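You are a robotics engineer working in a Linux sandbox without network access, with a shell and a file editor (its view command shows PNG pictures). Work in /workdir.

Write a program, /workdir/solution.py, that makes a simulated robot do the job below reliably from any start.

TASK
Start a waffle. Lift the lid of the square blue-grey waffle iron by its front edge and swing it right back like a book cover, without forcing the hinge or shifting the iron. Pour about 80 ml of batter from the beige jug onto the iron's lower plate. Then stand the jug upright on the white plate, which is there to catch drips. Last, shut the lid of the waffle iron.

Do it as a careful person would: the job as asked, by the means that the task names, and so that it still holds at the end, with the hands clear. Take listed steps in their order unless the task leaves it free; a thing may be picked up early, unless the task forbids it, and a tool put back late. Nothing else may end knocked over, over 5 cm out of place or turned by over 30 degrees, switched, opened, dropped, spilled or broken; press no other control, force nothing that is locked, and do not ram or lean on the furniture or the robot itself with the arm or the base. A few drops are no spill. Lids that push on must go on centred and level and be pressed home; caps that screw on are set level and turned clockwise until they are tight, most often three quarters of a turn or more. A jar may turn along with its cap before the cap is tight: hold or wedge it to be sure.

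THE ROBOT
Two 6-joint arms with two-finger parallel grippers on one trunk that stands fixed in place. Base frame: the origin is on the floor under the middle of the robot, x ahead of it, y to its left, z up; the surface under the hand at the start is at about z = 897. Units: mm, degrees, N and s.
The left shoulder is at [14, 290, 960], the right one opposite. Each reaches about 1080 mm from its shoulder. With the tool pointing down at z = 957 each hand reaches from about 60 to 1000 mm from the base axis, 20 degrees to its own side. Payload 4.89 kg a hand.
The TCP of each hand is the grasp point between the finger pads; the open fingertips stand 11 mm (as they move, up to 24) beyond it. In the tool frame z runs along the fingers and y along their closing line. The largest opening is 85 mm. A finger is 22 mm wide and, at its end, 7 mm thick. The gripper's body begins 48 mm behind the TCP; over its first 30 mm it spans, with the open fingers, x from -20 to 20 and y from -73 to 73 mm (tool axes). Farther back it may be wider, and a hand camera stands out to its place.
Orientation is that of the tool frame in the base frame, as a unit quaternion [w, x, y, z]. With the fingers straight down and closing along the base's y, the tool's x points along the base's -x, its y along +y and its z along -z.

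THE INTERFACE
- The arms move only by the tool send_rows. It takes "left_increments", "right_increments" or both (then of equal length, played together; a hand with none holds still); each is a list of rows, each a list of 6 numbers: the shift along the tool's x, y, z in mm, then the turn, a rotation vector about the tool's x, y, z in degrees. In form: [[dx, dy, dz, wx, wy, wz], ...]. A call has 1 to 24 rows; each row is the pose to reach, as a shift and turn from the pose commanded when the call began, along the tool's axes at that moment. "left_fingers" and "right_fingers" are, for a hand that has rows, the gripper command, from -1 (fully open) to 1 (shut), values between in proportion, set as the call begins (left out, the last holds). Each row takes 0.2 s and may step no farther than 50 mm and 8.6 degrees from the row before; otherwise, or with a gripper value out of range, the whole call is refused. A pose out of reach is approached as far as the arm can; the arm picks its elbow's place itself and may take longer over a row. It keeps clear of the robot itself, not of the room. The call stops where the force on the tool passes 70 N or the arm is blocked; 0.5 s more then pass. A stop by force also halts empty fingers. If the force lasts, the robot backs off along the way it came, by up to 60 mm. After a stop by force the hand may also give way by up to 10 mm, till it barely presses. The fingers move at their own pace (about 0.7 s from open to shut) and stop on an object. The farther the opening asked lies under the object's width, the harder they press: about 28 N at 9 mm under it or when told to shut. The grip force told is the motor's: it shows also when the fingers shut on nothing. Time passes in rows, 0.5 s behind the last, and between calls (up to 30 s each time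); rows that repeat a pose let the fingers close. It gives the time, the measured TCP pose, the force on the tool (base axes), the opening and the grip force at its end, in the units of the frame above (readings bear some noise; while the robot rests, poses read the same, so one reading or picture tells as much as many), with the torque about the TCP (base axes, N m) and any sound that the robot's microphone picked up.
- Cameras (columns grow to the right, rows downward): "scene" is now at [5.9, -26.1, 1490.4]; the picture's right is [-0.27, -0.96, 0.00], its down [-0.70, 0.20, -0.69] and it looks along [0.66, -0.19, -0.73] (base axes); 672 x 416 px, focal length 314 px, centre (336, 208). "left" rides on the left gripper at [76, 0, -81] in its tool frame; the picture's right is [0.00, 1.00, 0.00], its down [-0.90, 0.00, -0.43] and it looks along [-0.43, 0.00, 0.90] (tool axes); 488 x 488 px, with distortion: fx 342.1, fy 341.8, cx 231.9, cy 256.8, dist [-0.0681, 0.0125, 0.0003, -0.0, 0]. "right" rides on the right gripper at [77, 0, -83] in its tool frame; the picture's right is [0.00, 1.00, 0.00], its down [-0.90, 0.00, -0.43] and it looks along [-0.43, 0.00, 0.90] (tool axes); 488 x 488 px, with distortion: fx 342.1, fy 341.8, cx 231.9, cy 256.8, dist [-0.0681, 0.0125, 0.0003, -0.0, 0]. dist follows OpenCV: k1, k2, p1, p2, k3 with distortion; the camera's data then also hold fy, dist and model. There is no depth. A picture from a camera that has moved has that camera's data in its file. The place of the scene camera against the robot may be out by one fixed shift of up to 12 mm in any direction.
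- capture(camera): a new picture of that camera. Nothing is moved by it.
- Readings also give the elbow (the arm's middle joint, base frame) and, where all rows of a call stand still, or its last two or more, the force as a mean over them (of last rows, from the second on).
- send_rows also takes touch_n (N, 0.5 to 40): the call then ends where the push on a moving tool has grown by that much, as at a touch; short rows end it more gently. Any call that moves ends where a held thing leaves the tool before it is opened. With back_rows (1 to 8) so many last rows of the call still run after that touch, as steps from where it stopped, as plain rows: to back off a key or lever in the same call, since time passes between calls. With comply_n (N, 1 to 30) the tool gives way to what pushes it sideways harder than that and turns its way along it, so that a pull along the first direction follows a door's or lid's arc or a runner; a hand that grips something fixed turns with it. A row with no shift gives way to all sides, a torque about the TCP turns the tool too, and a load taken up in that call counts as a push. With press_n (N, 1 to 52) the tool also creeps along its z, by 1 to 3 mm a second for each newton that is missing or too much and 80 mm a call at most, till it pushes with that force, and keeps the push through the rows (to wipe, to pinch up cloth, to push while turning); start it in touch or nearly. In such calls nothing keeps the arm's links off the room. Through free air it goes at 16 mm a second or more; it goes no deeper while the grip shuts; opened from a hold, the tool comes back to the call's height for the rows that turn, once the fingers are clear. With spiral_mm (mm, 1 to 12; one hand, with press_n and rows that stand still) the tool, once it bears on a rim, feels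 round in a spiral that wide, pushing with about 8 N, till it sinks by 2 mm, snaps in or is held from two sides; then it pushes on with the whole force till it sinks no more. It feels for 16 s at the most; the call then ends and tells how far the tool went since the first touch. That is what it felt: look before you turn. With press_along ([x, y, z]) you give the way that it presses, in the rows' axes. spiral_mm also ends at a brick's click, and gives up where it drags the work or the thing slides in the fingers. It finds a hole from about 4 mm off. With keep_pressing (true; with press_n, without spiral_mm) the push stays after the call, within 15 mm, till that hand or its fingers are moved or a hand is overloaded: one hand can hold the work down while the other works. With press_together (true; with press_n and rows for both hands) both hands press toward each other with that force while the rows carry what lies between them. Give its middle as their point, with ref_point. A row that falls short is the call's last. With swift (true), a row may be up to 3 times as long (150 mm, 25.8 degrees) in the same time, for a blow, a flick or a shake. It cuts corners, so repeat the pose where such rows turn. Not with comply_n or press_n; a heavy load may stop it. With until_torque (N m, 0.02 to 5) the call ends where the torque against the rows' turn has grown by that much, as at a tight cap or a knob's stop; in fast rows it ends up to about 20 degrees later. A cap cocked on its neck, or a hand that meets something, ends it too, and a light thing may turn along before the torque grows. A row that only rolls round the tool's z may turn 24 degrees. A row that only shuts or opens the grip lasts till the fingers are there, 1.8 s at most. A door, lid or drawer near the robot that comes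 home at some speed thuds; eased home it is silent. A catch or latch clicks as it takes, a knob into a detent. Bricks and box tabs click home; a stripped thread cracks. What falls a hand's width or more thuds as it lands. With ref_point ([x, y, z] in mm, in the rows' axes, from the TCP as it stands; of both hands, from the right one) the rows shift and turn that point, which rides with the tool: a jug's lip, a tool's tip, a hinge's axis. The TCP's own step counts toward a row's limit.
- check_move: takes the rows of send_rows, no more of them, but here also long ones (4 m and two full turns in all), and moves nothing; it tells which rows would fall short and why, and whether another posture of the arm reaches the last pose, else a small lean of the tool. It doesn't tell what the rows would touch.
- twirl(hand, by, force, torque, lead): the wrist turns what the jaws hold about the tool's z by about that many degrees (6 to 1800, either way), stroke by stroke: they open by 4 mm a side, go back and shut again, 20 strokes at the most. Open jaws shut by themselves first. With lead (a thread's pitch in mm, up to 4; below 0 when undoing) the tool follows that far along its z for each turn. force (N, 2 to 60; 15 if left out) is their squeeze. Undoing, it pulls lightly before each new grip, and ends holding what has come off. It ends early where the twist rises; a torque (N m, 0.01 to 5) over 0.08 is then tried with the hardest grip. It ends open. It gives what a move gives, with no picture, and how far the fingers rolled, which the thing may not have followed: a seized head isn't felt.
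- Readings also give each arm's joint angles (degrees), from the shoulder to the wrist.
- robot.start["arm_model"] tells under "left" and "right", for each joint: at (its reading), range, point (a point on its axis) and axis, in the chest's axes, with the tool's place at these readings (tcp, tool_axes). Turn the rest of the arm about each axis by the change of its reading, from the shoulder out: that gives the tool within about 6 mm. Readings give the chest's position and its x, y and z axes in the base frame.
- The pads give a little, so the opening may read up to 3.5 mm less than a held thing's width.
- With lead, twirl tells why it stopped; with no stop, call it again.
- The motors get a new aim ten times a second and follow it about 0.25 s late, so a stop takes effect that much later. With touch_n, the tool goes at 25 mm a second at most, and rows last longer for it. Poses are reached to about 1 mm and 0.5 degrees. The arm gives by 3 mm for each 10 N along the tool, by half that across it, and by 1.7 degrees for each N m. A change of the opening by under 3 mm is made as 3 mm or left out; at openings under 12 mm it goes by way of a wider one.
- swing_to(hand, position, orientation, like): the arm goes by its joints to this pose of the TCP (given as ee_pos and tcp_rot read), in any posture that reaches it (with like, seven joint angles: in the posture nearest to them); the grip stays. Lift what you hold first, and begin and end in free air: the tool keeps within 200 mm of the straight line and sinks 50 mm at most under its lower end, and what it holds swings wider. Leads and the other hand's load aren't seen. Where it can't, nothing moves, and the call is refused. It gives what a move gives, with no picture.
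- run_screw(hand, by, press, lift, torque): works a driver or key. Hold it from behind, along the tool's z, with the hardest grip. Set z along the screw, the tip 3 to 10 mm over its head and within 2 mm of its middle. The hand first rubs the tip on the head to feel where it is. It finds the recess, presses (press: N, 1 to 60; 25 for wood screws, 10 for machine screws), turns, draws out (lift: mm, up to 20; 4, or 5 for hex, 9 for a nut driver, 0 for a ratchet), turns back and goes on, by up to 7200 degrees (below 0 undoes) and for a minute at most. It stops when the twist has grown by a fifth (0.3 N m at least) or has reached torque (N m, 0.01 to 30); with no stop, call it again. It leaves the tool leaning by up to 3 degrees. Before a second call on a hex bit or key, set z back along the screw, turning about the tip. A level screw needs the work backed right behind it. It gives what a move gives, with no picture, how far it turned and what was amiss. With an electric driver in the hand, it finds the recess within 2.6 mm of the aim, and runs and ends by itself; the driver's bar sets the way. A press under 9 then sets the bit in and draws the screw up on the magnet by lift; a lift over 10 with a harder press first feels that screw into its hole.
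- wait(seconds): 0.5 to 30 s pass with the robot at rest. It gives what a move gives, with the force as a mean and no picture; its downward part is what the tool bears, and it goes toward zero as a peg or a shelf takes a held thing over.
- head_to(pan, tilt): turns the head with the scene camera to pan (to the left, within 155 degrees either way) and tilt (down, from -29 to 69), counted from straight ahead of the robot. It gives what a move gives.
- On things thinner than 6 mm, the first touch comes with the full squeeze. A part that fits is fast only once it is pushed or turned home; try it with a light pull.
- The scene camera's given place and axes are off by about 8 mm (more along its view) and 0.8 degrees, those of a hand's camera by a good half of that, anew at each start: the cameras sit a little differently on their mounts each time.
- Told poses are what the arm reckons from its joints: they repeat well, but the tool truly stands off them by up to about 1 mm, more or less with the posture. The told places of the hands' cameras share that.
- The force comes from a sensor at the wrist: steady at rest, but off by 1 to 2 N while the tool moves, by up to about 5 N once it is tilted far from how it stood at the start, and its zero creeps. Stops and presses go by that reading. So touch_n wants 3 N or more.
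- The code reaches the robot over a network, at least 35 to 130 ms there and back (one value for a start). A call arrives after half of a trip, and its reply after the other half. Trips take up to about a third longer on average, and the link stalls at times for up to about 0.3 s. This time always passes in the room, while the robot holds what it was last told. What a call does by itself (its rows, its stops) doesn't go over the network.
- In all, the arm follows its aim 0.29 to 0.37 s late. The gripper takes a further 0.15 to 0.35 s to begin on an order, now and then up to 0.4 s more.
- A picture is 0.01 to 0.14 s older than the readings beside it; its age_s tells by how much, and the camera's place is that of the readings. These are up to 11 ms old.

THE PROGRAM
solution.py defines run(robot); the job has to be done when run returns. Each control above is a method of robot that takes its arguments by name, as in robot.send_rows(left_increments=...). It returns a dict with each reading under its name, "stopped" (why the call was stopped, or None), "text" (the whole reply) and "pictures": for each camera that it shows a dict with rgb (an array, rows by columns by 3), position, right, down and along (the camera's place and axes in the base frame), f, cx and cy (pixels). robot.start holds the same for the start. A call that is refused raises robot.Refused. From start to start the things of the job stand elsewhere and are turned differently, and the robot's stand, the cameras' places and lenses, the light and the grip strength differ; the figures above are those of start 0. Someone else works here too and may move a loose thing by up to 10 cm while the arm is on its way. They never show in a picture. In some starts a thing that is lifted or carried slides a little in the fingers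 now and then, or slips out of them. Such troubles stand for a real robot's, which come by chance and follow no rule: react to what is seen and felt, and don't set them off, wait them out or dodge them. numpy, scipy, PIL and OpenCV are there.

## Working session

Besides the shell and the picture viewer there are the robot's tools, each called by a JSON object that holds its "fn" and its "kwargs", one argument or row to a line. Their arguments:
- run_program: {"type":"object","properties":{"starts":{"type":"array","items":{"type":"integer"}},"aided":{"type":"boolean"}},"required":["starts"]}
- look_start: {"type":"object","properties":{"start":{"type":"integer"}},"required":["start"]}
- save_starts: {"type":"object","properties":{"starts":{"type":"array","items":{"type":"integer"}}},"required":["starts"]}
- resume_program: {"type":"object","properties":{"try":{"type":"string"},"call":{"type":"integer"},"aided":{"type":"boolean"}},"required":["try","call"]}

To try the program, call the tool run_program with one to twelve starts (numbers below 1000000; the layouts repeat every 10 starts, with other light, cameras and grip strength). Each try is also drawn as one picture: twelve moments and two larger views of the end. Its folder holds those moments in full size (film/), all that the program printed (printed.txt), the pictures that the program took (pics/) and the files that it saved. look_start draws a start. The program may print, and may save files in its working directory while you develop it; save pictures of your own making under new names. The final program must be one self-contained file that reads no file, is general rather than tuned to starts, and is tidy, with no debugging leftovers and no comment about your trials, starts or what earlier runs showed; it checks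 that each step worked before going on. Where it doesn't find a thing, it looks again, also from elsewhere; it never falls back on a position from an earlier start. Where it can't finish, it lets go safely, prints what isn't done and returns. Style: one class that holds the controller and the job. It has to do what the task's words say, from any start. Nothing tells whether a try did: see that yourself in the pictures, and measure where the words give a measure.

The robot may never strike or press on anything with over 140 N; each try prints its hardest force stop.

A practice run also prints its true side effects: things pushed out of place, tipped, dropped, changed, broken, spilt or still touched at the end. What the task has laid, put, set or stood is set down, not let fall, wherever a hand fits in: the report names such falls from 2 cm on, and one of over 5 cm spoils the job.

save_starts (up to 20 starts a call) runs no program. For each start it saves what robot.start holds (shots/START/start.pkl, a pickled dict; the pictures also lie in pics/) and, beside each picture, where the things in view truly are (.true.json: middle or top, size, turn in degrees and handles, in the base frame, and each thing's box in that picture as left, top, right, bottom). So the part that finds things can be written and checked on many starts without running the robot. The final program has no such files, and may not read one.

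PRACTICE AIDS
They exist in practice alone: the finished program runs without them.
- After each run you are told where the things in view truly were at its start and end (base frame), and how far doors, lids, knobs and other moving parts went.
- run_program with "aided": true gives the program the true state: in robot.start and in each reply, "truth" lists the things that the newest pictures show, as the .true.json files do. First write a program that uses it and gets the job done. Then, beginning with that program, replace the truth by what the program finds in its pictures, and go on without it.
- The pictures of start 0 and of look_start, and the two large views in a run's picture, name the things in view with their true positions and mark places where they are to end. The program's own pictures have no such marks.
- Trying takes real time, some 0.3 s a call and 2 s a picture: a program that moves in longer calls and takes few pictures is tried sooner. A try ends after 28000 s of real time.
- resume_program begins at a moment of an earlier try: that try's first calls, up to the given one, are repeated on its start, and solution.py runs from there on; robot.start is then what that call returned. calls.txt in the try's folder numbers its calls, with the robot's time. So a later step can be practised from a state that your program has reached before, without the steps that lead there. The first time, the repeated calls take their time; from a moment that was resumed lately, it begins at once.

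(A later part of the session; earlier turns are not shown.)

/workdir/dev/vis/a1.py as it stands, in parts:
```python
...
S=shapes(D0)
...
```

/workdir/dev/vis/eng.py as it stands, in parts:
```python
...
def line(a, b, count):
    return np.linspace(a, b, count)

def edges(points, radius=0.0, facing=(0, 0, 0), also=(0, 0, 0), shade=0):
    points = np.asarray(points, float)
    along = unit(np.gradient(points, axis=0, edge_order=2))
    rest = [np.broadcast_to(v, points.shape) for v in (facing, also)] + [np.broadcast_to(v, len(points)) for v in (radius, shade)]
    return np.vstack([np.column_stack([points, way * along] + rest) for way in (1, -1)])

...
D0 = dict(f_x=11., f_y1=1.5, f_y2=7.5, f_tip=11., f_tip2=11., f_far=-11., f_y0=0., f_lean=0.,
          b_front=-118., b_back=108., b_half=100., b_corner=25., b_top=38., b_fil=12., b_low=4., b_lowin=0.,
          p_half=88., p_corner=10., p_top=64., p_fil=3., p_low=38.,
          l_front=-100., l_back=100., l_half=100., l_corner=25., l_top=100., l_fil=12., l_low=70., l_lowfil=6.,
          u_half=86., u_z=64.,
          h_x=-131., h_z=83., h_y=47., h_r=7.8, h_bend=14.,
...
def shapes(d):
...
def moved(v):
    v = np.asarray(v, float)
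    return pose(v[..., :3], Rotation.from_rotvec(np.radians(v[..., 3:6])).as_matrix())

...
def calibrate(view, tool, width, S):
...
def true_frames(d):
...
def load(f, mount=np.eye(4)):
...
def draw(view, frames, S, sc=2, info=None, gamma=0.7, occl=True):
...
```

```bash
cd /workdir; cat dev/vis/eng.py; cat dev/vis/a1.py; cat dev/pk.py
```

```text
"""dev copy of the vision engine, with free dimensions"""
import sys; sys.path.insert(0,'/workdir')
import pickle, glob, time, json
from types import SimpleNamespace
from itertools import product
import numpy as np, cv2
from scipy import ndimage
from scipy.spatial.transform import Rotation
exec(open('/workdir/dev/p1_head.py').read().split('def run(robot)')[0])

def line(a, b, count):
    return np.linspace(a, b, count)

def edges(points, radius=0.0, facing=(0, 0, 0), also=(0, 0, 0), shade=0):
    points = np.asarray(points, float)
    along = unit(np.gradient(points, axis=0, edge_order=2))
    rest = [np.broadcast_to(v, points.shape) for v in (facing, also)] + [np.broadcast_to(v, len(points)) for v in (radius, shade)]
    return np.vstack([np.column_stack([points, way * along] + rest) for way in (1, -1)])

def ring(radius, z, count, facing=1, shade=0, also=(0, 0, 0)):
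    outward = circle(1.0, 0.0, np.linspace(0, 360, count, endpoint=False))
    return edges(radius * outward + z * Z, 0, facing * outward, also, shade)

def rounded_edges(front, back, half, corner, z, fillet, also=(0, 0, 0), shade=0):
    """The edge round a rounded rectangle, itself rounded by a fillet."""
    rows = []
    centres = [(back - corner, half - corner, z), (front + corner, half - corner, z), (front + corner, corner - half, z), (back - corner, corner - half, z)]
    for k, centre in enumerate(centres):
        outward = circle(1.0, 0.0, 90 * k + np.array([15, 45, 75]))
        rows.append(edges(centre + (corner - fillet) * outward, fillet, outward, also, shade))
        side = circle(1.0, 0.0, 90 * k + 90)
        rows.append(edges(line(centre, centres[(k + 1) % 4], 14) + (corner - fillet) * side, fillet, side, also, shade))
    return np.vstack(rows)

def bent(corners, bend, counts):
    """Points along straight runs through the corners, joined by bends; one array per run or bend."""
    corners = np.asarray(corners, float)
    ways = unit(np.diff(corners, axis=0))
    starts = corners[:-1] + np.r_[0, [bend] * (len(ways) - 1)][:, None] * ways
    ends = corners[1:] - np.r_[[bend] * (len(ways) - 1), 0][:, None] * ways
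    s = np.array([0.2, 0.4, 0.6, 0.8])[:, None]
    return ([line(a, b, n) for a, b, n in zip(starts, ends, counts)]
            + [(1 - s) ** 2 * a + 2 * s * (1 - s) * c + s ** 2 * b for a, c, b in zip(ends, corners[1:], starts[1:])])

D0 = dict(f_x=11., f_y1=1.5, f_y2=7.5, f_tip=11., f_tip2=11., f_far=-11., f_y0=0., f_lean=0.,
          b_front=-118., b_back=108., b_half=100., b_corner=25., b_top=38., b_fil=12., b_low=4., b_lowin=0.,
          p_half=88., p_corner=10., p_top=64., p_fil=3., p_low=38.,
          l_front=-100., l_back=100., l_half=100., l_corner=25., l_top=100., l_fil=12., l_low=70., l_lowfil=6.,
          u_half=86., u_z=64.,
          h_x=-131., h_z=83., h_y=47., h_r=7.8, h_bend=14.,
          j_rim=51.6, j_in=49.2, j_top=120., j_r0=48., j_r1=51.6, j_foot=47., j_hr=6., j_hx0=-85., j_hx1=-88., j_hz0=34., j_hz1=101., j_hz0w=29., j_hz1w=104., j_bend=15.,
          s_tip=65., s_half=15., s_z=120.,
          pl_in=92., pl_out=96., pl_edge=103., pl_zin=19., pl_zout=20., pl_z=21.)

def shapes(d):
    d = SimpleNamespace(**d)
    S = {}
    S['finger'] = np.vstack([
        edges(line((d.f_x, d.f_y1 - d.f_lean, -23), (d.f_x, d.f_y1, 7), 14), facing=-Y, shade=-1),
        edges(line((d.f_x, d.f_y2 - d.f_lean, -23), (d.f_x, d.f_y2, -3), 10), facing=Y, shade=-1),
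        edges(line((d.f_x, 2, d.f_tip), (d.f_x, 6, d.f_tip), 5), facing=Z),
        edges(line((7, d.f_y0, d.f_tip2), (-4, d.f_y0, d.f_tip2), 7), facing=Z, shade=1),
        edges(line((d.f_far, d.f_y0, 2), (d.f_far, d.f_y0 - d.f_lean, -22), 14), facing=-X, shade=1)])
    S['iron'] = np.vstack([
        rounded_edges(d.b_front, d.b_back, d.b_half, d.b_corner, d.b_top - d.b_fil, d.b_fil, Z),
        rounded_edges(d.b_front + d.b_lowin, d.b_back - d.b_lowin, d.b_half - d.b_lowin, d.b_corner, d.b_low, 0, -Z),
        rounded_edges(-d.p_half, d.p_half, d.p_half, d.p_corner, d.p_top - d.p_fil, d.p_fil, Z, 1),
        rounded_edges(-d.p_half, d.p_half, d.p_half, d.p_corner, d.p_low, 0, -Z, 1)])
    S['lid'] = np.vstack([
        rounded_edges(d.l_front, d.l_back, d.l_half, d.l_corner, d.l_top - d.l_fil, d.l_fil, Z),
        rounded_edges(d.l_front, d.l_back, d.l_half, d.l_corner, d.l_low + d.l_lowfil, d.l_lowfil, -Z),
        rounded_edges(-d.u_half, d.u_half, d.u_half, 2, d.u_z, 0, shade=1)]
        + [edges(run, d.h_r, shade=1) for run in bent([(-103, d.h_y, d.h_z), (d.h_x, d.h_y, d.h_z), (d.h_x, -d.h_y, d.h_z), (-103, -d.h_y, d.h_z)], d.h_bend, (4, 20, 4))])
    S['jug'] = np.vstack([
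        ring(d.j_rim, d.j_top, 40), ring(d.j_in, d.j_top, 40, facing=-1, shade=-1),
        edges(line((0, 0, 8), (0, 0, 112), 14), np.linspace(d.j_r0, d.j_r1, 14)), ring(d.j_foot, 1, 30, also=-Z)])
    S['handle'] = np.vstack(
        [edges(run, d.j_hr) for run in bent([(-54, 0, d.j_hz0w), (d.j_hx0, 0, d.j_hz0), (d.j_hx1, 0, d.j_hz1), (-55, 0, d.j_hz1w)], d.j_bend, (7, 14, 8))]
        + [edges(line((52, side * d.s_half * .85, d.s_z), (d.s_tip, 0, d.s_z), 6)[:-1], facing=X) for side in (1, -1)])
    S['plate'] = np.vstack([ring(d.pl_in, d.pl_zin, 48, shade=-1), ring(d.pl_out, d.pl_zout, 48, shade=1), ring(d.pl_edge, d.pl_z, 48, shade=-1)])
    S['level'] = ring(1.0, 0.0, 90, shade=1)
    return S

BULK = {"iron": [((-93, -75, 0), (83, 75, 38), 25), ((-78, -78, 0), (78, 78, 64), 10)],
        "lid": [((-75, -75, 68), (75, 75, 100), 25), ((-78, -78, 60), (78, 78, 80), 8), ((-131, -44, 73), (-131, 44, 93), 10)],
        "jug": [((0, 0, 0), (0, 0, 120), 51)], "handle": [((-86, 0, 94), (-50, 0, 112), 8)]}
FINGER_BALLS = ((1, 4, 10, 13), (1, 9, -15, 15), (0.5, 32, -45, 22), (0.3, 35, -72, 22))

def make_view(pic, mount=np.eye(4)):
    told = pose(pic["position"], np.column_stack([pic["right"], pic["down"], pic["along"]]))
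    told[:3, :3] = Rotation.from_matrix(told[:3, :3]).as_matrix()
    lab = cv2.cvtColor(np.asarray(pic["rgb"], np.float32) / 255, cv2.COLOR_RGB2Lab) * np.float32((1, 1.5, 1.5))
    soft = cv2.GaussianBlur(lab, (0, 0), 0.8)
    gx, gy = (cv2.Sobel(soft, cv2.CV_32F, dx, 1 - dx, scale=1 / 8) for dx in (1, 0))
    energy = (gx * gx + gy * gy).sum(2, keepdims=True)
    grain = np.stack([(gx * gx - gy * gy).sum(2), 2 * (gx * gy).sum(2)], -1) / (energy + 1.5 ** 2)
    return SimpleNamespace(rgb=pic['rgb'], lab=lab, slope=(gx, gy), grain=grain, told=told, frame=told @ mount,
                           focal=np.array([pic["f"], pic.get("fy", pic["f"])]), centre=np.array([pic["cx"], pic["cy"]]),
                           lens=np.asarray(pic.get("dist", np.zeros(5)), float), balls=None)

def project(view, points):
    local = (points - view.frame[:3, 3]) @ view.frame[:3, :3]
    depth = np.maximum(local[..., 2], 1e-3)
    x, y = np.clip(local[..., 0] / depth, -2, 2), np.clip(local[..., 1] / depth, -2, 2)
    k1, k2, p1, p2, k3 = view.lens
    r2 = x * x + y * y
    gain = 1 + r2 * (k1 + r2 * (k2 + r2 * k3)) + 2 * p1 * y + 2 * p2 * x
    return np.stack([x * gain + p2 * r2, y * gain + p1 * r2], -1) * view.focal + view.centre

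def contour(view, frames, S, thin=1):
    """points, pixels, outward normals, shades, seen"""
    out = []
    for name, T in frames.items():
        rows = S[name.split()[0]][::thin]
        back = np.swapaxes(T[..., :3, :3], -1, -2)
        centre, along = apply(T, rows[:, :3]), unit(rows[:, 3:6] @ back)
        sight = centre - view.frame[:3, 3]
        sight -= (sight * along).sum(-1, keepdims=True) * along
        distance = np.linalg.norm(sight, axis=-1, keepdims=True)
        share = np.minimum(rows[:, 12:13] / distance, 1)
        normal = (np.sqrt(1 - share ** 2) * np.cross(along, sight) - share * sight) / distance
        points = centre + rows[:, 12:13] * normal
        pixels = project(view, points)
        step = project(view, points + along) - pixels + 1e-9
        seen = (share[..., 0] < 0.9) & np.all((pixels > 4) & (pixels < np.array(view.lab.shape[1::-1]) - 5), -1)
        for k in (6, 9):
            seen &= (normal * (rows[:, k:k + 3] @ back)).sum(-1) >= 0
        out.append((points, pixels, unit(step[..., ::-1] * (1, -1)), np.broadcast_to(rows[:, 13], seen.shape)[..., None], seen[..., None]))
    points, pixels, normals, shades, seen = (np.concatenate(part, -2) for part in zip(*out))
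    return points, pixels, normals, shades[..., 0], seen[..., 0]

def gaps(solid, points):
    frame, low, high, rounding = solid
    local = (points - frame[:3, 3]) @ frame[:3, :3]
    beyond = np.maximum(low - local, local - high)
    return np.linalg.norm(np.maximum(beyond[..., :2], 0), axis=-1) - rounding, beyond[..., 2]

def hidden(view, points, frames):
    eye = view.frame[:3, 3]
    ray = points[:, None] + np.linspace(4, 240, 60)[:, None] * unit(eye - points)[:, None]
    ahead = np.linspace(4, 240, 60) < np.linalg.norm(eye - points, axis=1)[:, None]
    blocked = np.zeros(len(points), bool)
    for name, T in frames.items():
        for box in BULK.get(name, ()):
            blocked |= ((np.maximum(*gaps((T, *box), ray)) < -4) & ahead).any(1)
    if view.balls is not None:
        centres, radii = view.balls
        way = points - eye
        share = np.clip((centres - eye) @ way.T / (way * way).sum(1), 0, 1)
        blocked |= (np.linalg.norm(eye + share[..., None] * way - centres[:, None], axis=-1) < radii[:, None]).any(0)
    return blocked

def sample(image, pixels):
    return cv2.remap(image, *np.moveaxis(pixels.astype(np.float32), -1, 0), cv2.INTER_LINEAR, borderMode=cv2.BORDER_CONSTANT)

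def search(view, model, candidates, S, blur=1.5, thin=1):
    field = cv2.GaussianBlur(view.grain, (0, 0), blur)
    scores = []
    for batch in np.array_split(candidates, len(candidates) // 500 + 1):
        _, pixels, normals, _, seen = contour(view, model(batch), S, thin)
        nx, ny = normals[..., 0], normals[..., 1]
        grain = sample(field, pixels)
        scores.append((seen * (grain[..., 0] * (nx * nx - ny * ny) + grain[..., 1] * 2 * nx * ny)).sum(1) / (seen.sum(1) + 10))
    return np.concatenate(scores)

def find_edges(view, pixels, normals, shades, reach):
    steps = np.arange(-2 * reach, 2 * reach + 0.1, 0.25)
    along = normals[:, ::-1] * (1, -1)
    slope = 0
    for shift in (-1, 0, 1):
        at = (pixels + shift * along)[:, None] + steps[:, None] * normals[:, None]
        slope = slope + sum(sample(g, at) * normals[:, k, None, None] for k, g in enumerate(view.slope)) / 3
    strength = np.linalg.norm(slope, axis=-1) * (shades[:, None] * slope[..., 0] >= 0)
    smooth = ndimage.gaussian_filter1d(strength, 1.5, axis=1)
    left, middle, right = smooth[:, :-2], smooth[:, 1:-1], smooth[:, 2:]
    merit = ((middle > left) & (middle >= right)) * middle / (middle + 4) * np.exp(-0.5 * (steps[1:-1] / reach) ** 2)
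    best = np.arange(len(pixels)), merit.argmax(1)
    offset = steps[1:-1][best[1]] + 0.125 * (left[best] - right[best]) / np.minimum(left[best] - 2 * middle[best] + right[best], -1e-9)
    return offset, np.where(merit[best] > 0, middle[best] ** 2 / (middle[best] ** 2 + 1.5 ** 2), 0)

def refine(view, model, start, spread, S, others={}, reaches=(4, 3, 2, 1.5, 1, 1), prior=None):
    spread = np.asarray(spread, float); values = np.array(start, float); prior = values.copy() if prior is None else prior
    for k, reach in enumerate(reaches):
        trial = values + np.vstack([0 * spread, np.diag(spread) / 100])
        points, pixels, normals, shades, seen = contour(view, model(trial), S)
        use = np.flatnonzero(seen[0])
        use = use[~hidden(view, points[0, use], {**others, **model(values)})]
        if len(use) < 10: return values, 0.0, None
        offset, weight = find_edges(view, pixels[0, use], normals[0, use], shades[0, use], reach)
        J = 100 * ((pixels[1:, use] - pixels[0, use]) * normals[0, use]).sum(-1).T
        step = np.zeros(len(values))
        for _ in range(4):
            w = weight / (1 + ((offset - J @ step) / (0.5 * reach)) ** 2) ** 2
            step = np.linalg.solve(J.T @ (w[:, None] * J) + np.eye(len(values)), J.T @ (w * offset) - (values - prior) / spread)
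        values = values + step * spread
    rest = offset - J @ step
    return values, np.mean(weight * (np.abs(rest) < 1)), SimpleNamespace(use=use, pixels=pixels[0, use], normals=normals[0, use], offset=offset, weight=weight, rest=rest)

def grid(centre, spans, steps):
    axes = [c + np.arange(-(span // step), span // step + 1) * step for c, span, step in zip(centre, spans, steps)]
    return np.stack(np.meshgrid(*axes), -1).reshape(-1, len(axes))

def moved(v):
    v = np.asarray(v, float)
    return pose(v[..., :3], Rotation.from_rotvec(np.radians(v[..., 3:6])).as_matrix())

def finger_frames(T, width):
    return {'finger a': T @ pose(width / 2 * Y), 'finger b': T @ MIRROR @ pose(width / 2 * Y)}

def calibrate(view, tool, width, S):
    view.frame = view.told
    inner = np.linalg.inv(view.told) @ tool
    model = lambda v: finger_frames(view.told @ moved(v) @ inner, width)
    cands = grid(np.zeros(6), (13, 13, 20, 0, 0, 0), (1.6, 1.6, 3, 1, 1, 1))
    sc = search(view, model, cands, S, 2.5, 3)
    v, sup, info = refine(view, model, cands[sc.argmax()], (4, 4, 6, .3, .3, .3), S, prior=np.zeros(6))
    return np.linalg.inv(moved(v)), sup, info, v

def true_frames(d):
    F = {}
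    t = {x['name']: x for x in d['truth'] or []}
    if 'waffle iron lid' in t:
        l = t['waffle iron lid']; F['iron'] = on_counter(l['pivot'][0] - 104, l['pivot'][1]); F['lid'] = F['iron'] @ swung(LID_HINGE, Y, l['now'])
    if 'side plate' in t: F['plate'] = on_counter(*t['side plate']['centre'][:2])
    if 'batter jug' in t:
        j = t['batter jug']; R = turn(Z, j['yaw']) @ turn(Y, j['tilt'])
        F['jug'] = F['handle'] = pose(np.array(j['centre']) - R @ [-21, 0, 60], R)
    return F

def load(f, mount=np.eye(4)):
    d = pickle.load(open(f, 'rb')); v = make_view(d['pic'], mount); v.d = d; v.name = f
    balls = []
    for h in HANDS:
        b = [(0, side * (d['width'][h] / 2 * share + y), z, r) for side in (1, -1) for share, y, z, r in FINGER_BALLS]
        if h != d['cam']: b += [(0, 0, z, 45) for z in (-100, -145, -190, -230, -262)] + [(80, 0, -92, 32)]
        b = np.array(b, float); balls.append(np.c_[apply(d['tool'][h], b[:, :3]), b[:, 3]])
    b = np.vstack(balls); v.hands = (b[:, :3], b[:, 3])
    return v

def draw(view, frames, S, sc=2, info=None, gamma=0.7, occl=True):
    im = cv2.resize((255 * (view.rgb[..., ::-1] / 255.) ** gamma).astype(np.uint8), None, fx=sc, fy=sc, interpolation=cv2.INTER_CUBIC)
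    if frames:
        points, pixels, normals, shades, seen = contour(view, frames, S)
        if occl: seen = seen & ~hidden(view, points, frames)
        for (u, v), s in zip(pixels[seen], shades[seen]):
            cv2.circle(im, (int(((u + .5) * sc - .5) * 16), int(((v + .5) * sc - .5) * 16)), 20, {0: (255, 0, 255), 1: (0, 0, 255), -1: (255, 128, 0)}[int(s)], -1, cv2.LINE_AA, 4)
    return im
from eng import *
S=shapes(D0)
ims=[]; allv=[]
for r in sorted(glob.glob('/workdir/runs/011_start*')):
    for f in sorted(glob.glob(r+'/*_park.pkl')+glob.glob(r+'/04_irontop.pkl')+glob.glob(r+'/07_jugtop.pkl')):
        v=load(f); c=v.d['cam']; t=time.time()
        M,sup,info,val=calibrate(v,v.d['tool'][c],v.d['width'][c],S)
        print(f[14:],c,val.round(2),round(sup,2),round(np.sqrt(np.average(info.rest**2,weights=info.weight)),2),round(time.time()-t,2)); allv.append(val)
        if len(ims)<3:
            v.frame=v.told@M; ims.append(draw(v,finger_frames(v.d['tool'][c],v.d['width'][c]),S,3,gamma=.5)[880:1360])
print(np.mean(allv,0).round(2),np.std(allv,0).round(2))
cv2.imwrite('/workdir/dev/v.png',np.vstack(ims))
import sys,pickle,cv2,numpy as np
# usage: pk.py cols scale files...   (! = rotate 180)
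cols=int(sys.argv[1]); sc=float(sys.argv[2]); ims=[]
for f in sys.argv[3:]:
    rot=f.endswith('!'); f=f.rstrip('!')
    d=pickle.load(open(f,'rb')); i=d['pic']['rgb'][...,::-1]
    if rot: i=i[::-1,::-1]
    i=cv2.resize(np.ascontiguousarray(i),None,fx=sc,fy=sc,interpolation=cv2.INTER_CUBIC if sc>1 else cv2.INTER_AREA)
    cv2.putText(i,f[5:-4],(3,12),0,0.4,(0,255,255),1); ims.append(i)
H=max(i.shape[0] for i in ims);W=max(i.shape[1] for i in ims)
M=np.zeros(((len(ims)+cols-1)//cols*H,cols*W,3),np.uint8)
for k,i in enumerate(ims): M[k//cols*H:k//cols*H+i.shape[0],k%cols*W:k%cols*W+i.shape[1]]=i
cv2.imwrite('/workdir/dev/v.png',M)
```

```bash
cd /workdir; ls runs runs/011_start1 runs/015_start9; python3 dev/pk.py 4 0.8 runs/011_start1/0[1-9]*.pkl runs/011_start1/1[0-2]*.pkl
```

```text
runs:
002_start0
003_start0
004_start0
005_start0
006_start0
007_start0
008_start2
008_start4
009_start4
010_start4
011_start1
011_start10
011_start3
011_start5
011_start6
011_start7
011_start8
011_start9
012_start9
013_start9
014_start9
015_start9

runs/011_start1:
01_park.pkl
02_park.pkl
03_survey.pkl
04_irontop.pkl
05_ironpre.pkl
06_ironpost.pkl
07_jugtop.pkl
08_jugpre.pkl
09_level.pkl
10_held.pkl
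11_level.pkl
12_held.pkl
13_level.pkl
14_held.pkl
15_platescene.pkl
16_placed.pkl
17_jugtop.pkl
18_pan.pkl
19_ironpre.pkl
20_ironpost.pkl
calls.txt
film
film.png
pics
printed.txt
solution.py

runs/015_start9:
01_x.pkl
02_pre.pkl
03_shut.pkl
04_held.pkl
calls.txt
film
film.png
pics
printed.txt
solution.py
```

View /workdir/dev/v.png

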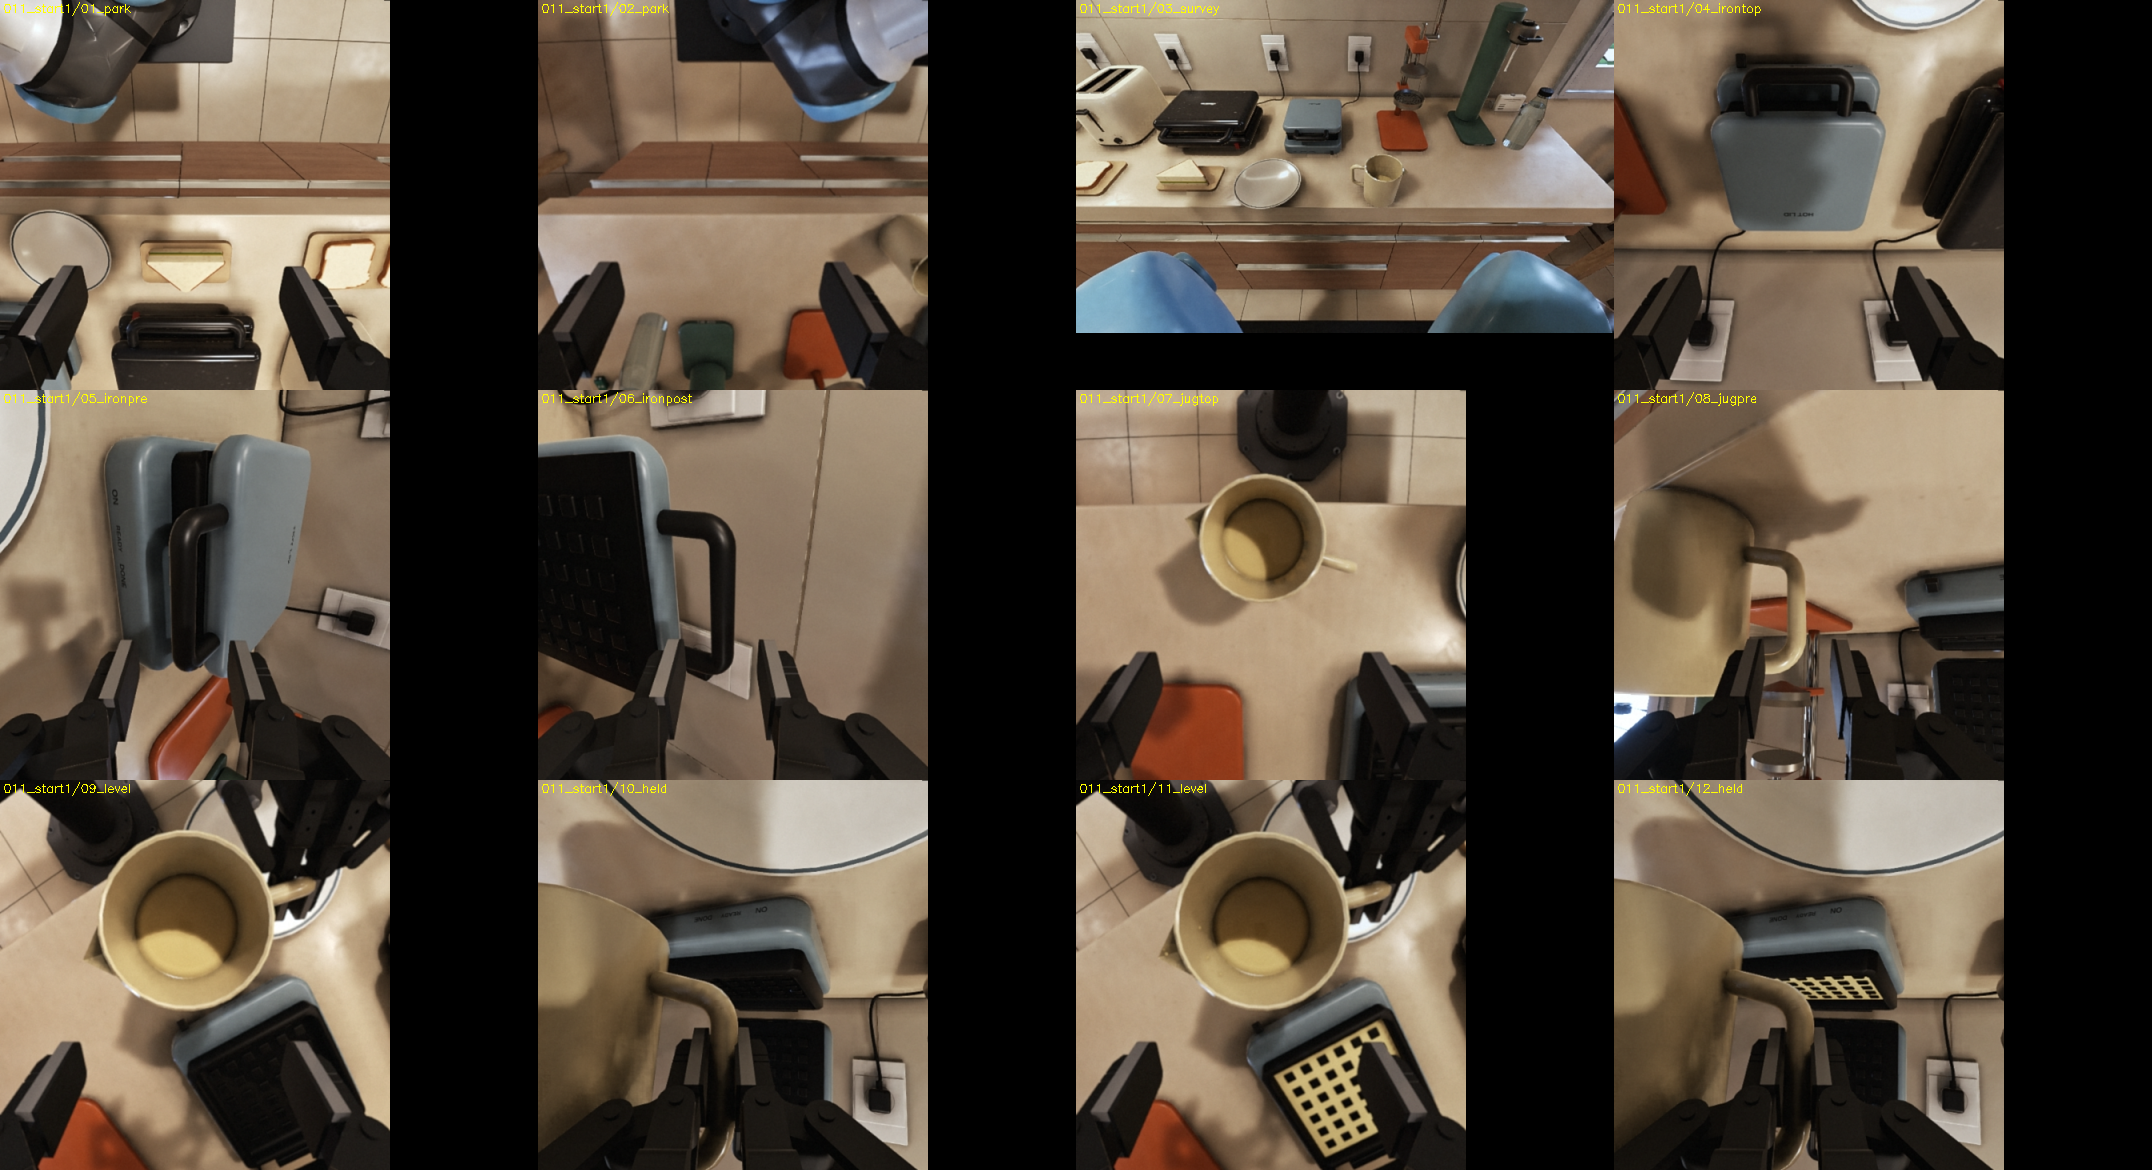

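```bash
cd /workdir/dev/vis; cat > z1.py <<'EOF'
from eng import *
ims=[]
for f in ['/workdir/runs/011_start1/07_jugtop.pkl','/workdir/runs/011_start3/04_irontop.pkl']:
    v=load(f); print(v.d['width'], v.d['cam'])
    im=(255*(v.rgb[...,::-1]/255.)**.45).astype(np.uint8)
    a=cv2.resize(im[310:488,0:130],None,fx=5,fy=5,interpolation=cv2.INTER_CUBIC); b=cv2.resize(im[310:488,340:488],None,fx=5,fy=5,interpolation=cv2.INTER_CUBIC)
    ims.append(np.hstack([a,b]))
cv2.imwrite('../v.png',np.vstack(ims))
EOF
python3 z1.py
```

```text
{'left': 34.5, 'right': 85.1} right
{'left': 85.1, 'right': 85.1} left
```

View /workdir/dev/v.png

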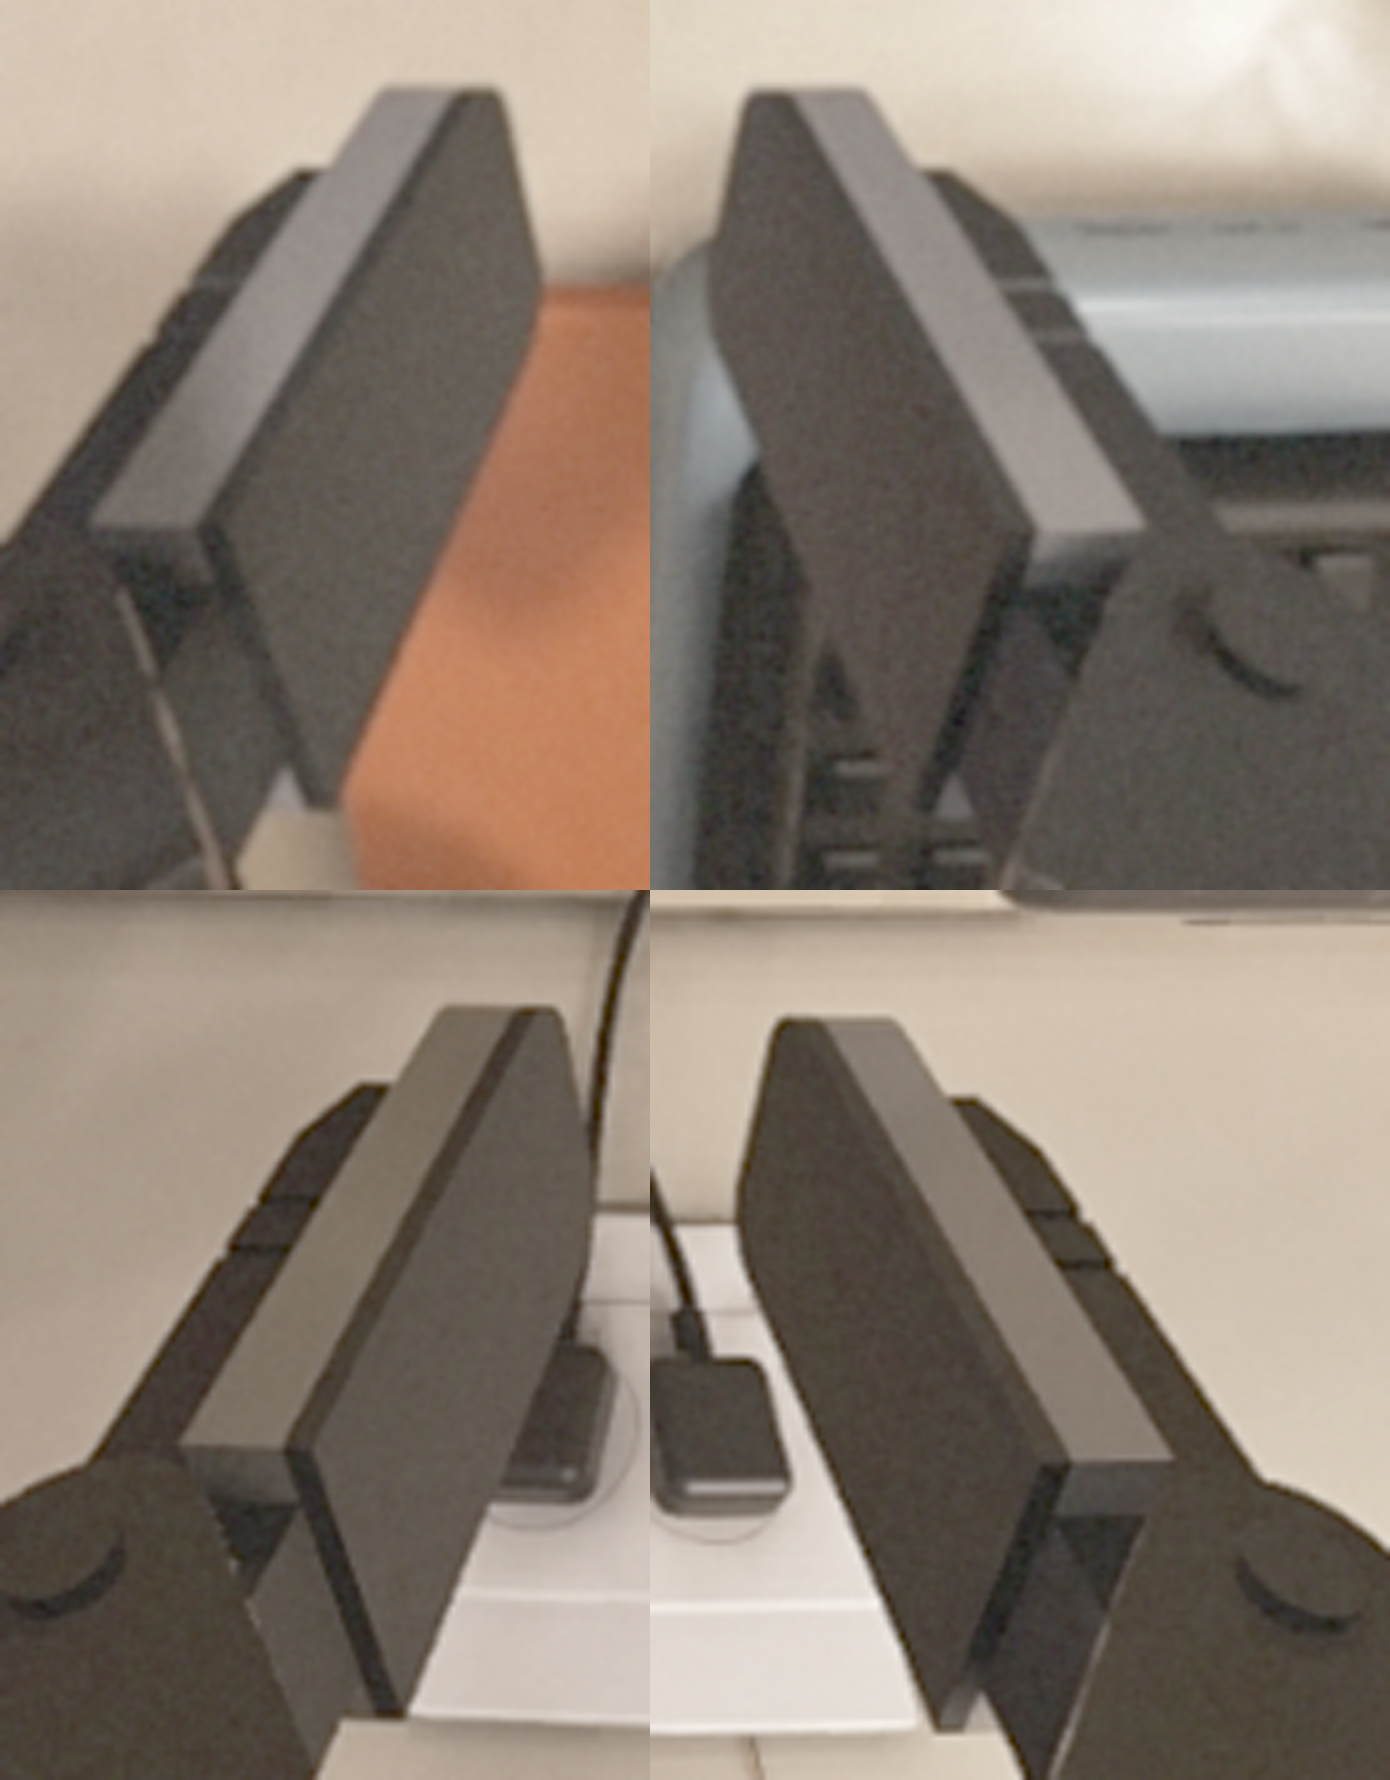

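```bash
cd /workdir/dev/vis; python3 - <<'EOF'
s=open('eng.py').read()
s=s.replace("D0 = dict(f_x=11., f_y1=1.5, f_y2=7.5, f_tip=11., f_tip2=11., f_far=-11., f_y0=0., f_lean=0.,",
"D0 = dict(f_x=11., f_y1=1.0, f_y2=6.2, f_tip=11., f_r=4., f_rear=-26.5, f_far=-11., f_y0=0., f_lean=0.,")
a=s.index("    S['finger'] = "); b=s.index("    S['iron'] = ")
s=s[:a]+'''    S['finger'] = np.vstack([
        edges(line((d.f_x, d.f_y1 - d.f_lean, -24), (d.f_x, d.f_y1, 5), 14), facing=-Y, shade=-1),
        edges(line((d.f_x, d.f_y2 - d.f_lean, -24), (d.f_x, d.f_y2 - d.f_lean * .3, -4), 10), facing=Y, shade=-1),
        edges(line((d.f_x, 2, d.f_rear), (d.f_x, 5.2, d.f_rear), 6), facing=-Z, shade=-1),
        edges(line((d.f_x - d.f_r, 1, d.f_tip - d.f_r), (d.f_x - d.f_r, 5, d.f_tip - d.f_r), 6), d.f_r, facing=Z),
        edges(line((6, d.f_y0, d.f_tip), (-5, d.f_y0, d.f_tip), 7), facing=Z, shade=1),
        edges(line((d.f_far, d.f_y0, 3), (d.f_far, d.f_y0 - d.f_lean, -23), 14), facing=-X, shade=1)])
'''+s[b:]
open('eng.py','w').write(s)
EOF
python3 a1.py
```

```text
011_start1/01_park.pkl left [-0.79  3.32 -1.28  0.03  0.12  0.23] 0.82 0.41 0.1
011_start1/02_park.pkl right [-1.01  1.59 -3.75 -0.02 -0.02  0.04] 0.86 0.26 0.11
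011_start1/04_irontop.pkl left [-0.92  3.57 -1.14  0.07  0.07  0.16] 0.78 0.39 0.1
011_start1/07_jugtop.pkl right [-0.87  1.27 -4.07 -0.01 -0.    0.04] 0.75 0.29 0.1
011_start10/01_park.pkl left [ 2.18 -3.58  3.57  0.14 -0.01  0.1 ] 0.82 0.46 0.09
011_start10/02_park.pkl right [ 1.59  0.57 -5.05  0.07  0.02  0.02] 0.86 0.42 0.1
011_start10/04_irontop.pkl left [ 2.48 -4.12  3.28  0.07  0.09  0.3 ] 0.76 0.57 0.1
011_start10/07_jugtop.pkl right [ 1.89  0.53 -5.24  0.04  0.03  0.07] 0.85 0.43 0.1
011_start3/01_park.pkl left [ 1.94  4.45 -0.79  0.02  0.19  0.29] 0.83 0.49 0.09
011_start3/02_park.pkl right [ 3.91  2.23 -3.04  0.02 -0.05 -0.19] 0.85 0.45 0.1
011_start3/04_irontop.pkl left [ 1.83  4.47 -1.55 -0.01  0.    0.01] 0.72 0.49 0.1
011_start3/07_jugtop.pkl right [ 3.69  2.06 -3.44  0.   -0.09 -0.22] 0.75 0.4 0.09
011_start5/01_park.pkl left [ 1.26  1.01 -5.32  0.08 -0.13 -0.  ] 0.82 0.42 0.09
011_start5/02_park.pkl right [ 1.930e+00  9.400e-01 -1.003e+01  1.000e-02 -1.600e-01 -3.600e-01] 0.81 0.55 0.09
011_start5/04_irontop.pkl left [ 1.54  0.99 -5.3   0.08 -0.17 -0.06] 0.8 0.3 0.09
011_start5/07_jugtop.pkl right [  1.94   0.57 -10.81  -0.16  -0.03   0.19] 0.67 0.7 0.09
011_start6/01_park.pkl left [ 1.16 -1.96 -3.57  0.13 -0.09 -0.14] 0.84 0.3 0.1
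011_start6/02_park.pkl right [-4.53 -1.6   5.95  0.11 -0.1  -0.1 ] 0.86 0.48 0.1
011_start6/04_irontop.pkl left [ 1.1  -2.19 -3.43  0.13 -0.13 -0.18] 0.81 0.33 0.09
011_start6/07_jugtop.pkl left [ 1.17 -1.89 -4.11  0.08 -0.09 -0.18] 0.72 0.47 0.09
011_start7/01_park.pkl left [-0.1  -4.29 -0.41  0.13 -0.12 -0.18] 0.68 0.64 0.09
011_start7/02_park.pkl right [ -1.45   1.12 -10.82   0.05  -0.03   0.06] 0.84 0.43 0.09
011_start7/04_irontop.pkl left [-0.11 -4.26 -0.53  0.11 -0.11 -0.11] 0.85 0.63 0.09
011_start7/07_jugtop.pkl right [ -1.73   1.04 -11.89  -0.08  -0.03  -0.05] 0.64 0.5 0.09
011_start8/01_park.pkl left [-1.36  2.76  4.12  0.03  0.01  0.02] 0.81 0.5 0.09
011_start8/02_park.pkl right [ 0.74 -0.58  6.73  0.05 -0.14 -0.22] 0.81 0.54 0.09
011_start8/04_irontop.pkl left [-1.7   3.43  3.59  0.11 -0.07 -0.13] 0.76 0.36 0.09
011_start8/07_jugtop.pkl left [-1.63  3.07  3.94 -0.01  0.02 -0.01] 0.78 0.46 0.09
011_start9/01_park.pkl left [ 6.9  -1.49 11.38 -0.    0.2   0.09] 0.85 0.14 0.09
011_start9/02_park.pkl right [-1.13  0.55  1.07  0.06 -0.09 -0.17] 0.86 0.66 0.09
011_start9/04_irontop.pkl left [ 7.31 -1.85 10.76  0.08  0.17  0.08] 0.91 0.21 0.09
011_start9/07_jugtop.pkl left [ 7.16 -1.94 11.2  -0.04  0.19  0.09] 0.73 0.32 0.09
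[ 1.07  0.31 -0.94  0.04 -0.02 -0.02] [2.63 2.5  6.07 0.07 0.1  0.16]
```

View /workdir/dev/v.png

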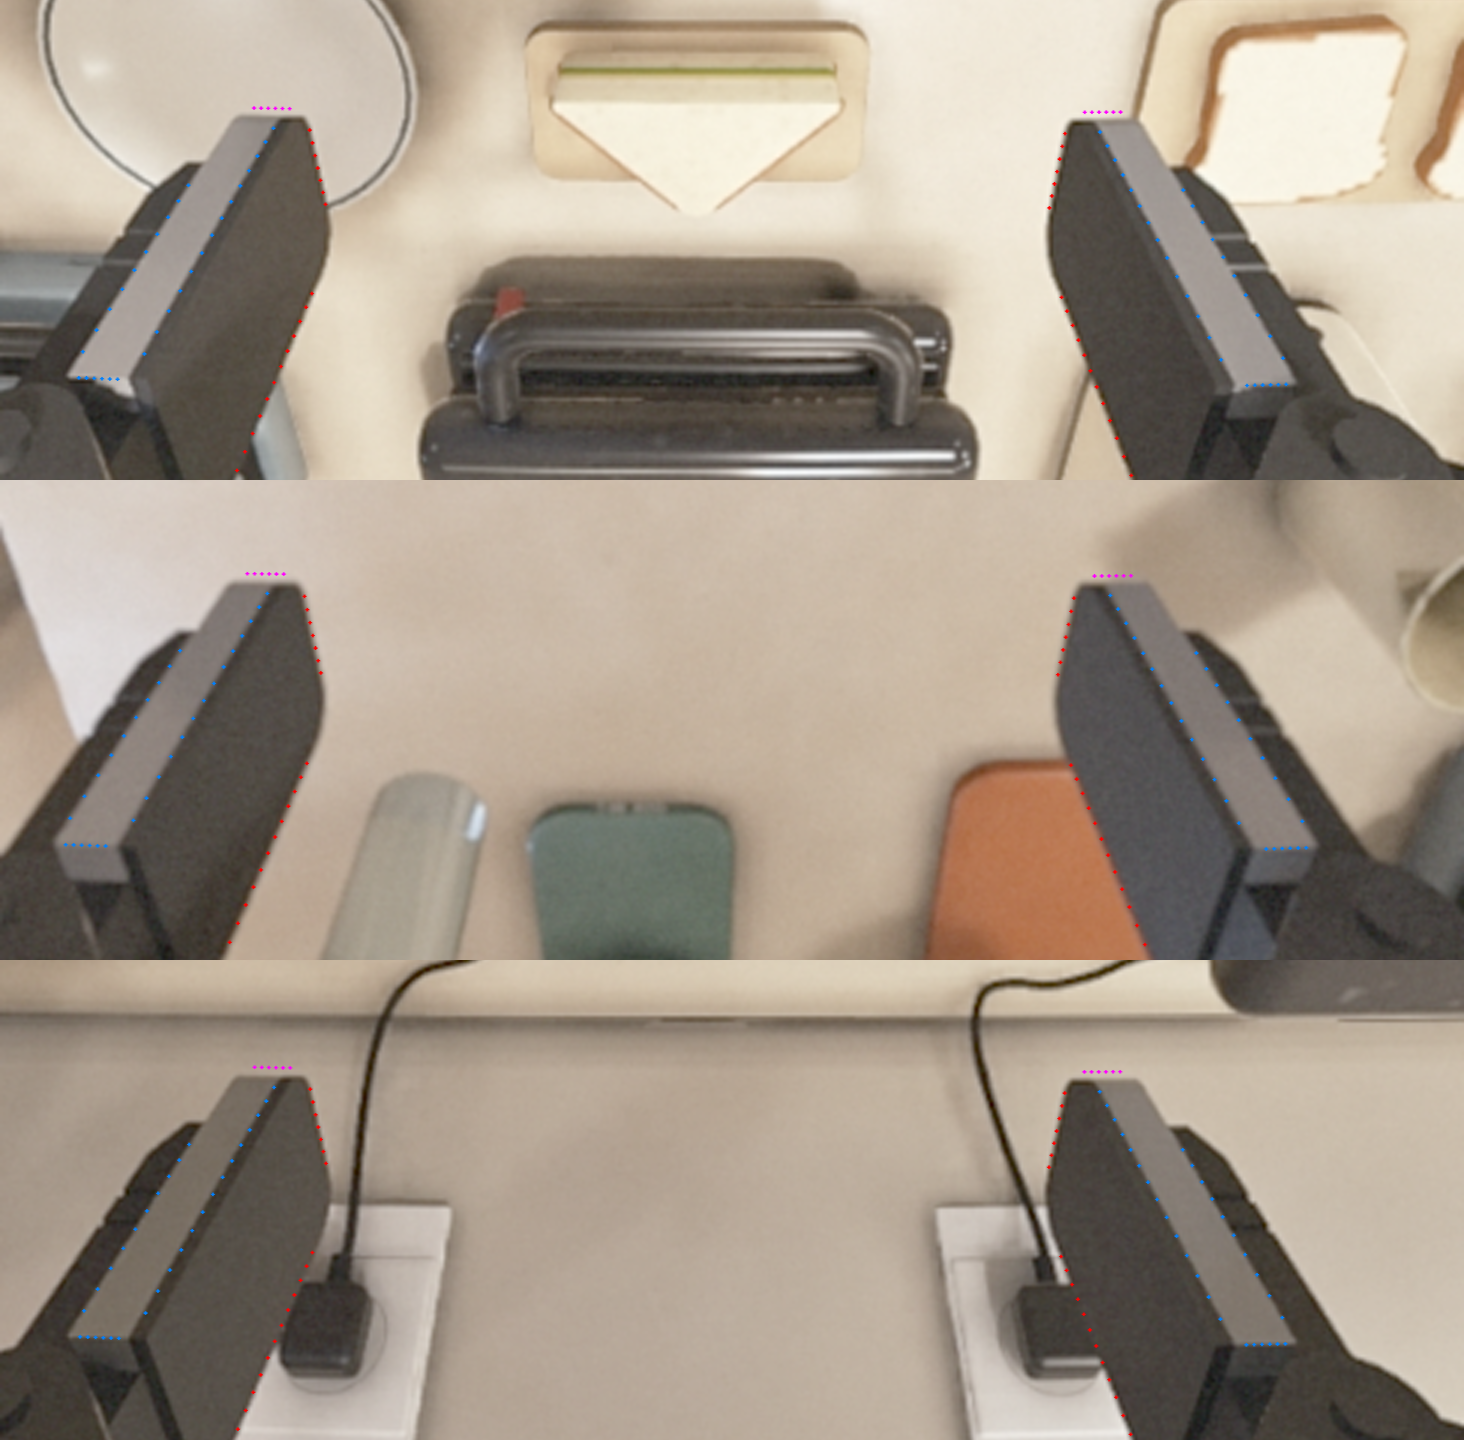

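```bash
cd /workdir/dev/vis; sed -i 's/f_r=4\./f_r=7./' eng.py; cat > a2.py <<'EOF'
from eng import *
import sys,os
D=dict(D0)
if os.path.exists('dims.json'): D.update(json.load(open('dims.json')))
S=shapes(D)
def mounts(run):
    M={'scene':np.eye(4)}
    for f in sorted(glob.glob(run+'/*_park.pkl')):
        v=load(f); c=v.d['cam']; M[c]=calibrate(v,v.d['tool'][c],v.d['width'][c],S)[0]
    return M
if __name__=='__main__':
    ims=[]
    BM=pickle.load(open('mounts.pkl','rb')) if os.path.exists('mounts.pkl') else {}
    for f in sys.argv[1:]:
        f='/workdir/runs/'+f+'.pkl'; run=os.path.dirname(f); M=mounts(run)
        v=load(f); c=v.d['cam']; v.frame=v.told@(moved(BM[run,c]) if (run,c) in BM else M[c]); v.balls=v.hands
        im=draw(v,true_frames(v.d),S,2)
        ims.append(cv2.copyMakeBorder(im[:976,:976],0,max(0,976-im.shape[0]),0,0,0) if c!='scene' else cv2.resize(draw(v,true_frames(v.d),S,4)[200:1176,750:1726],(976,976)))
    if len(ims)%2: ims.append(0*ims[0])
    cv2.imwrite('../v.png',np.vstack([np.hstack(ims[i:i+2]) for i in range(0,len(ims),2)]))
EOF
python3 a2.py 011_start1/04_irontop 011_start1/05_ironpre 011_start1/06_ironpost 011_start1/18_pan
```

```text
(no output)
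```

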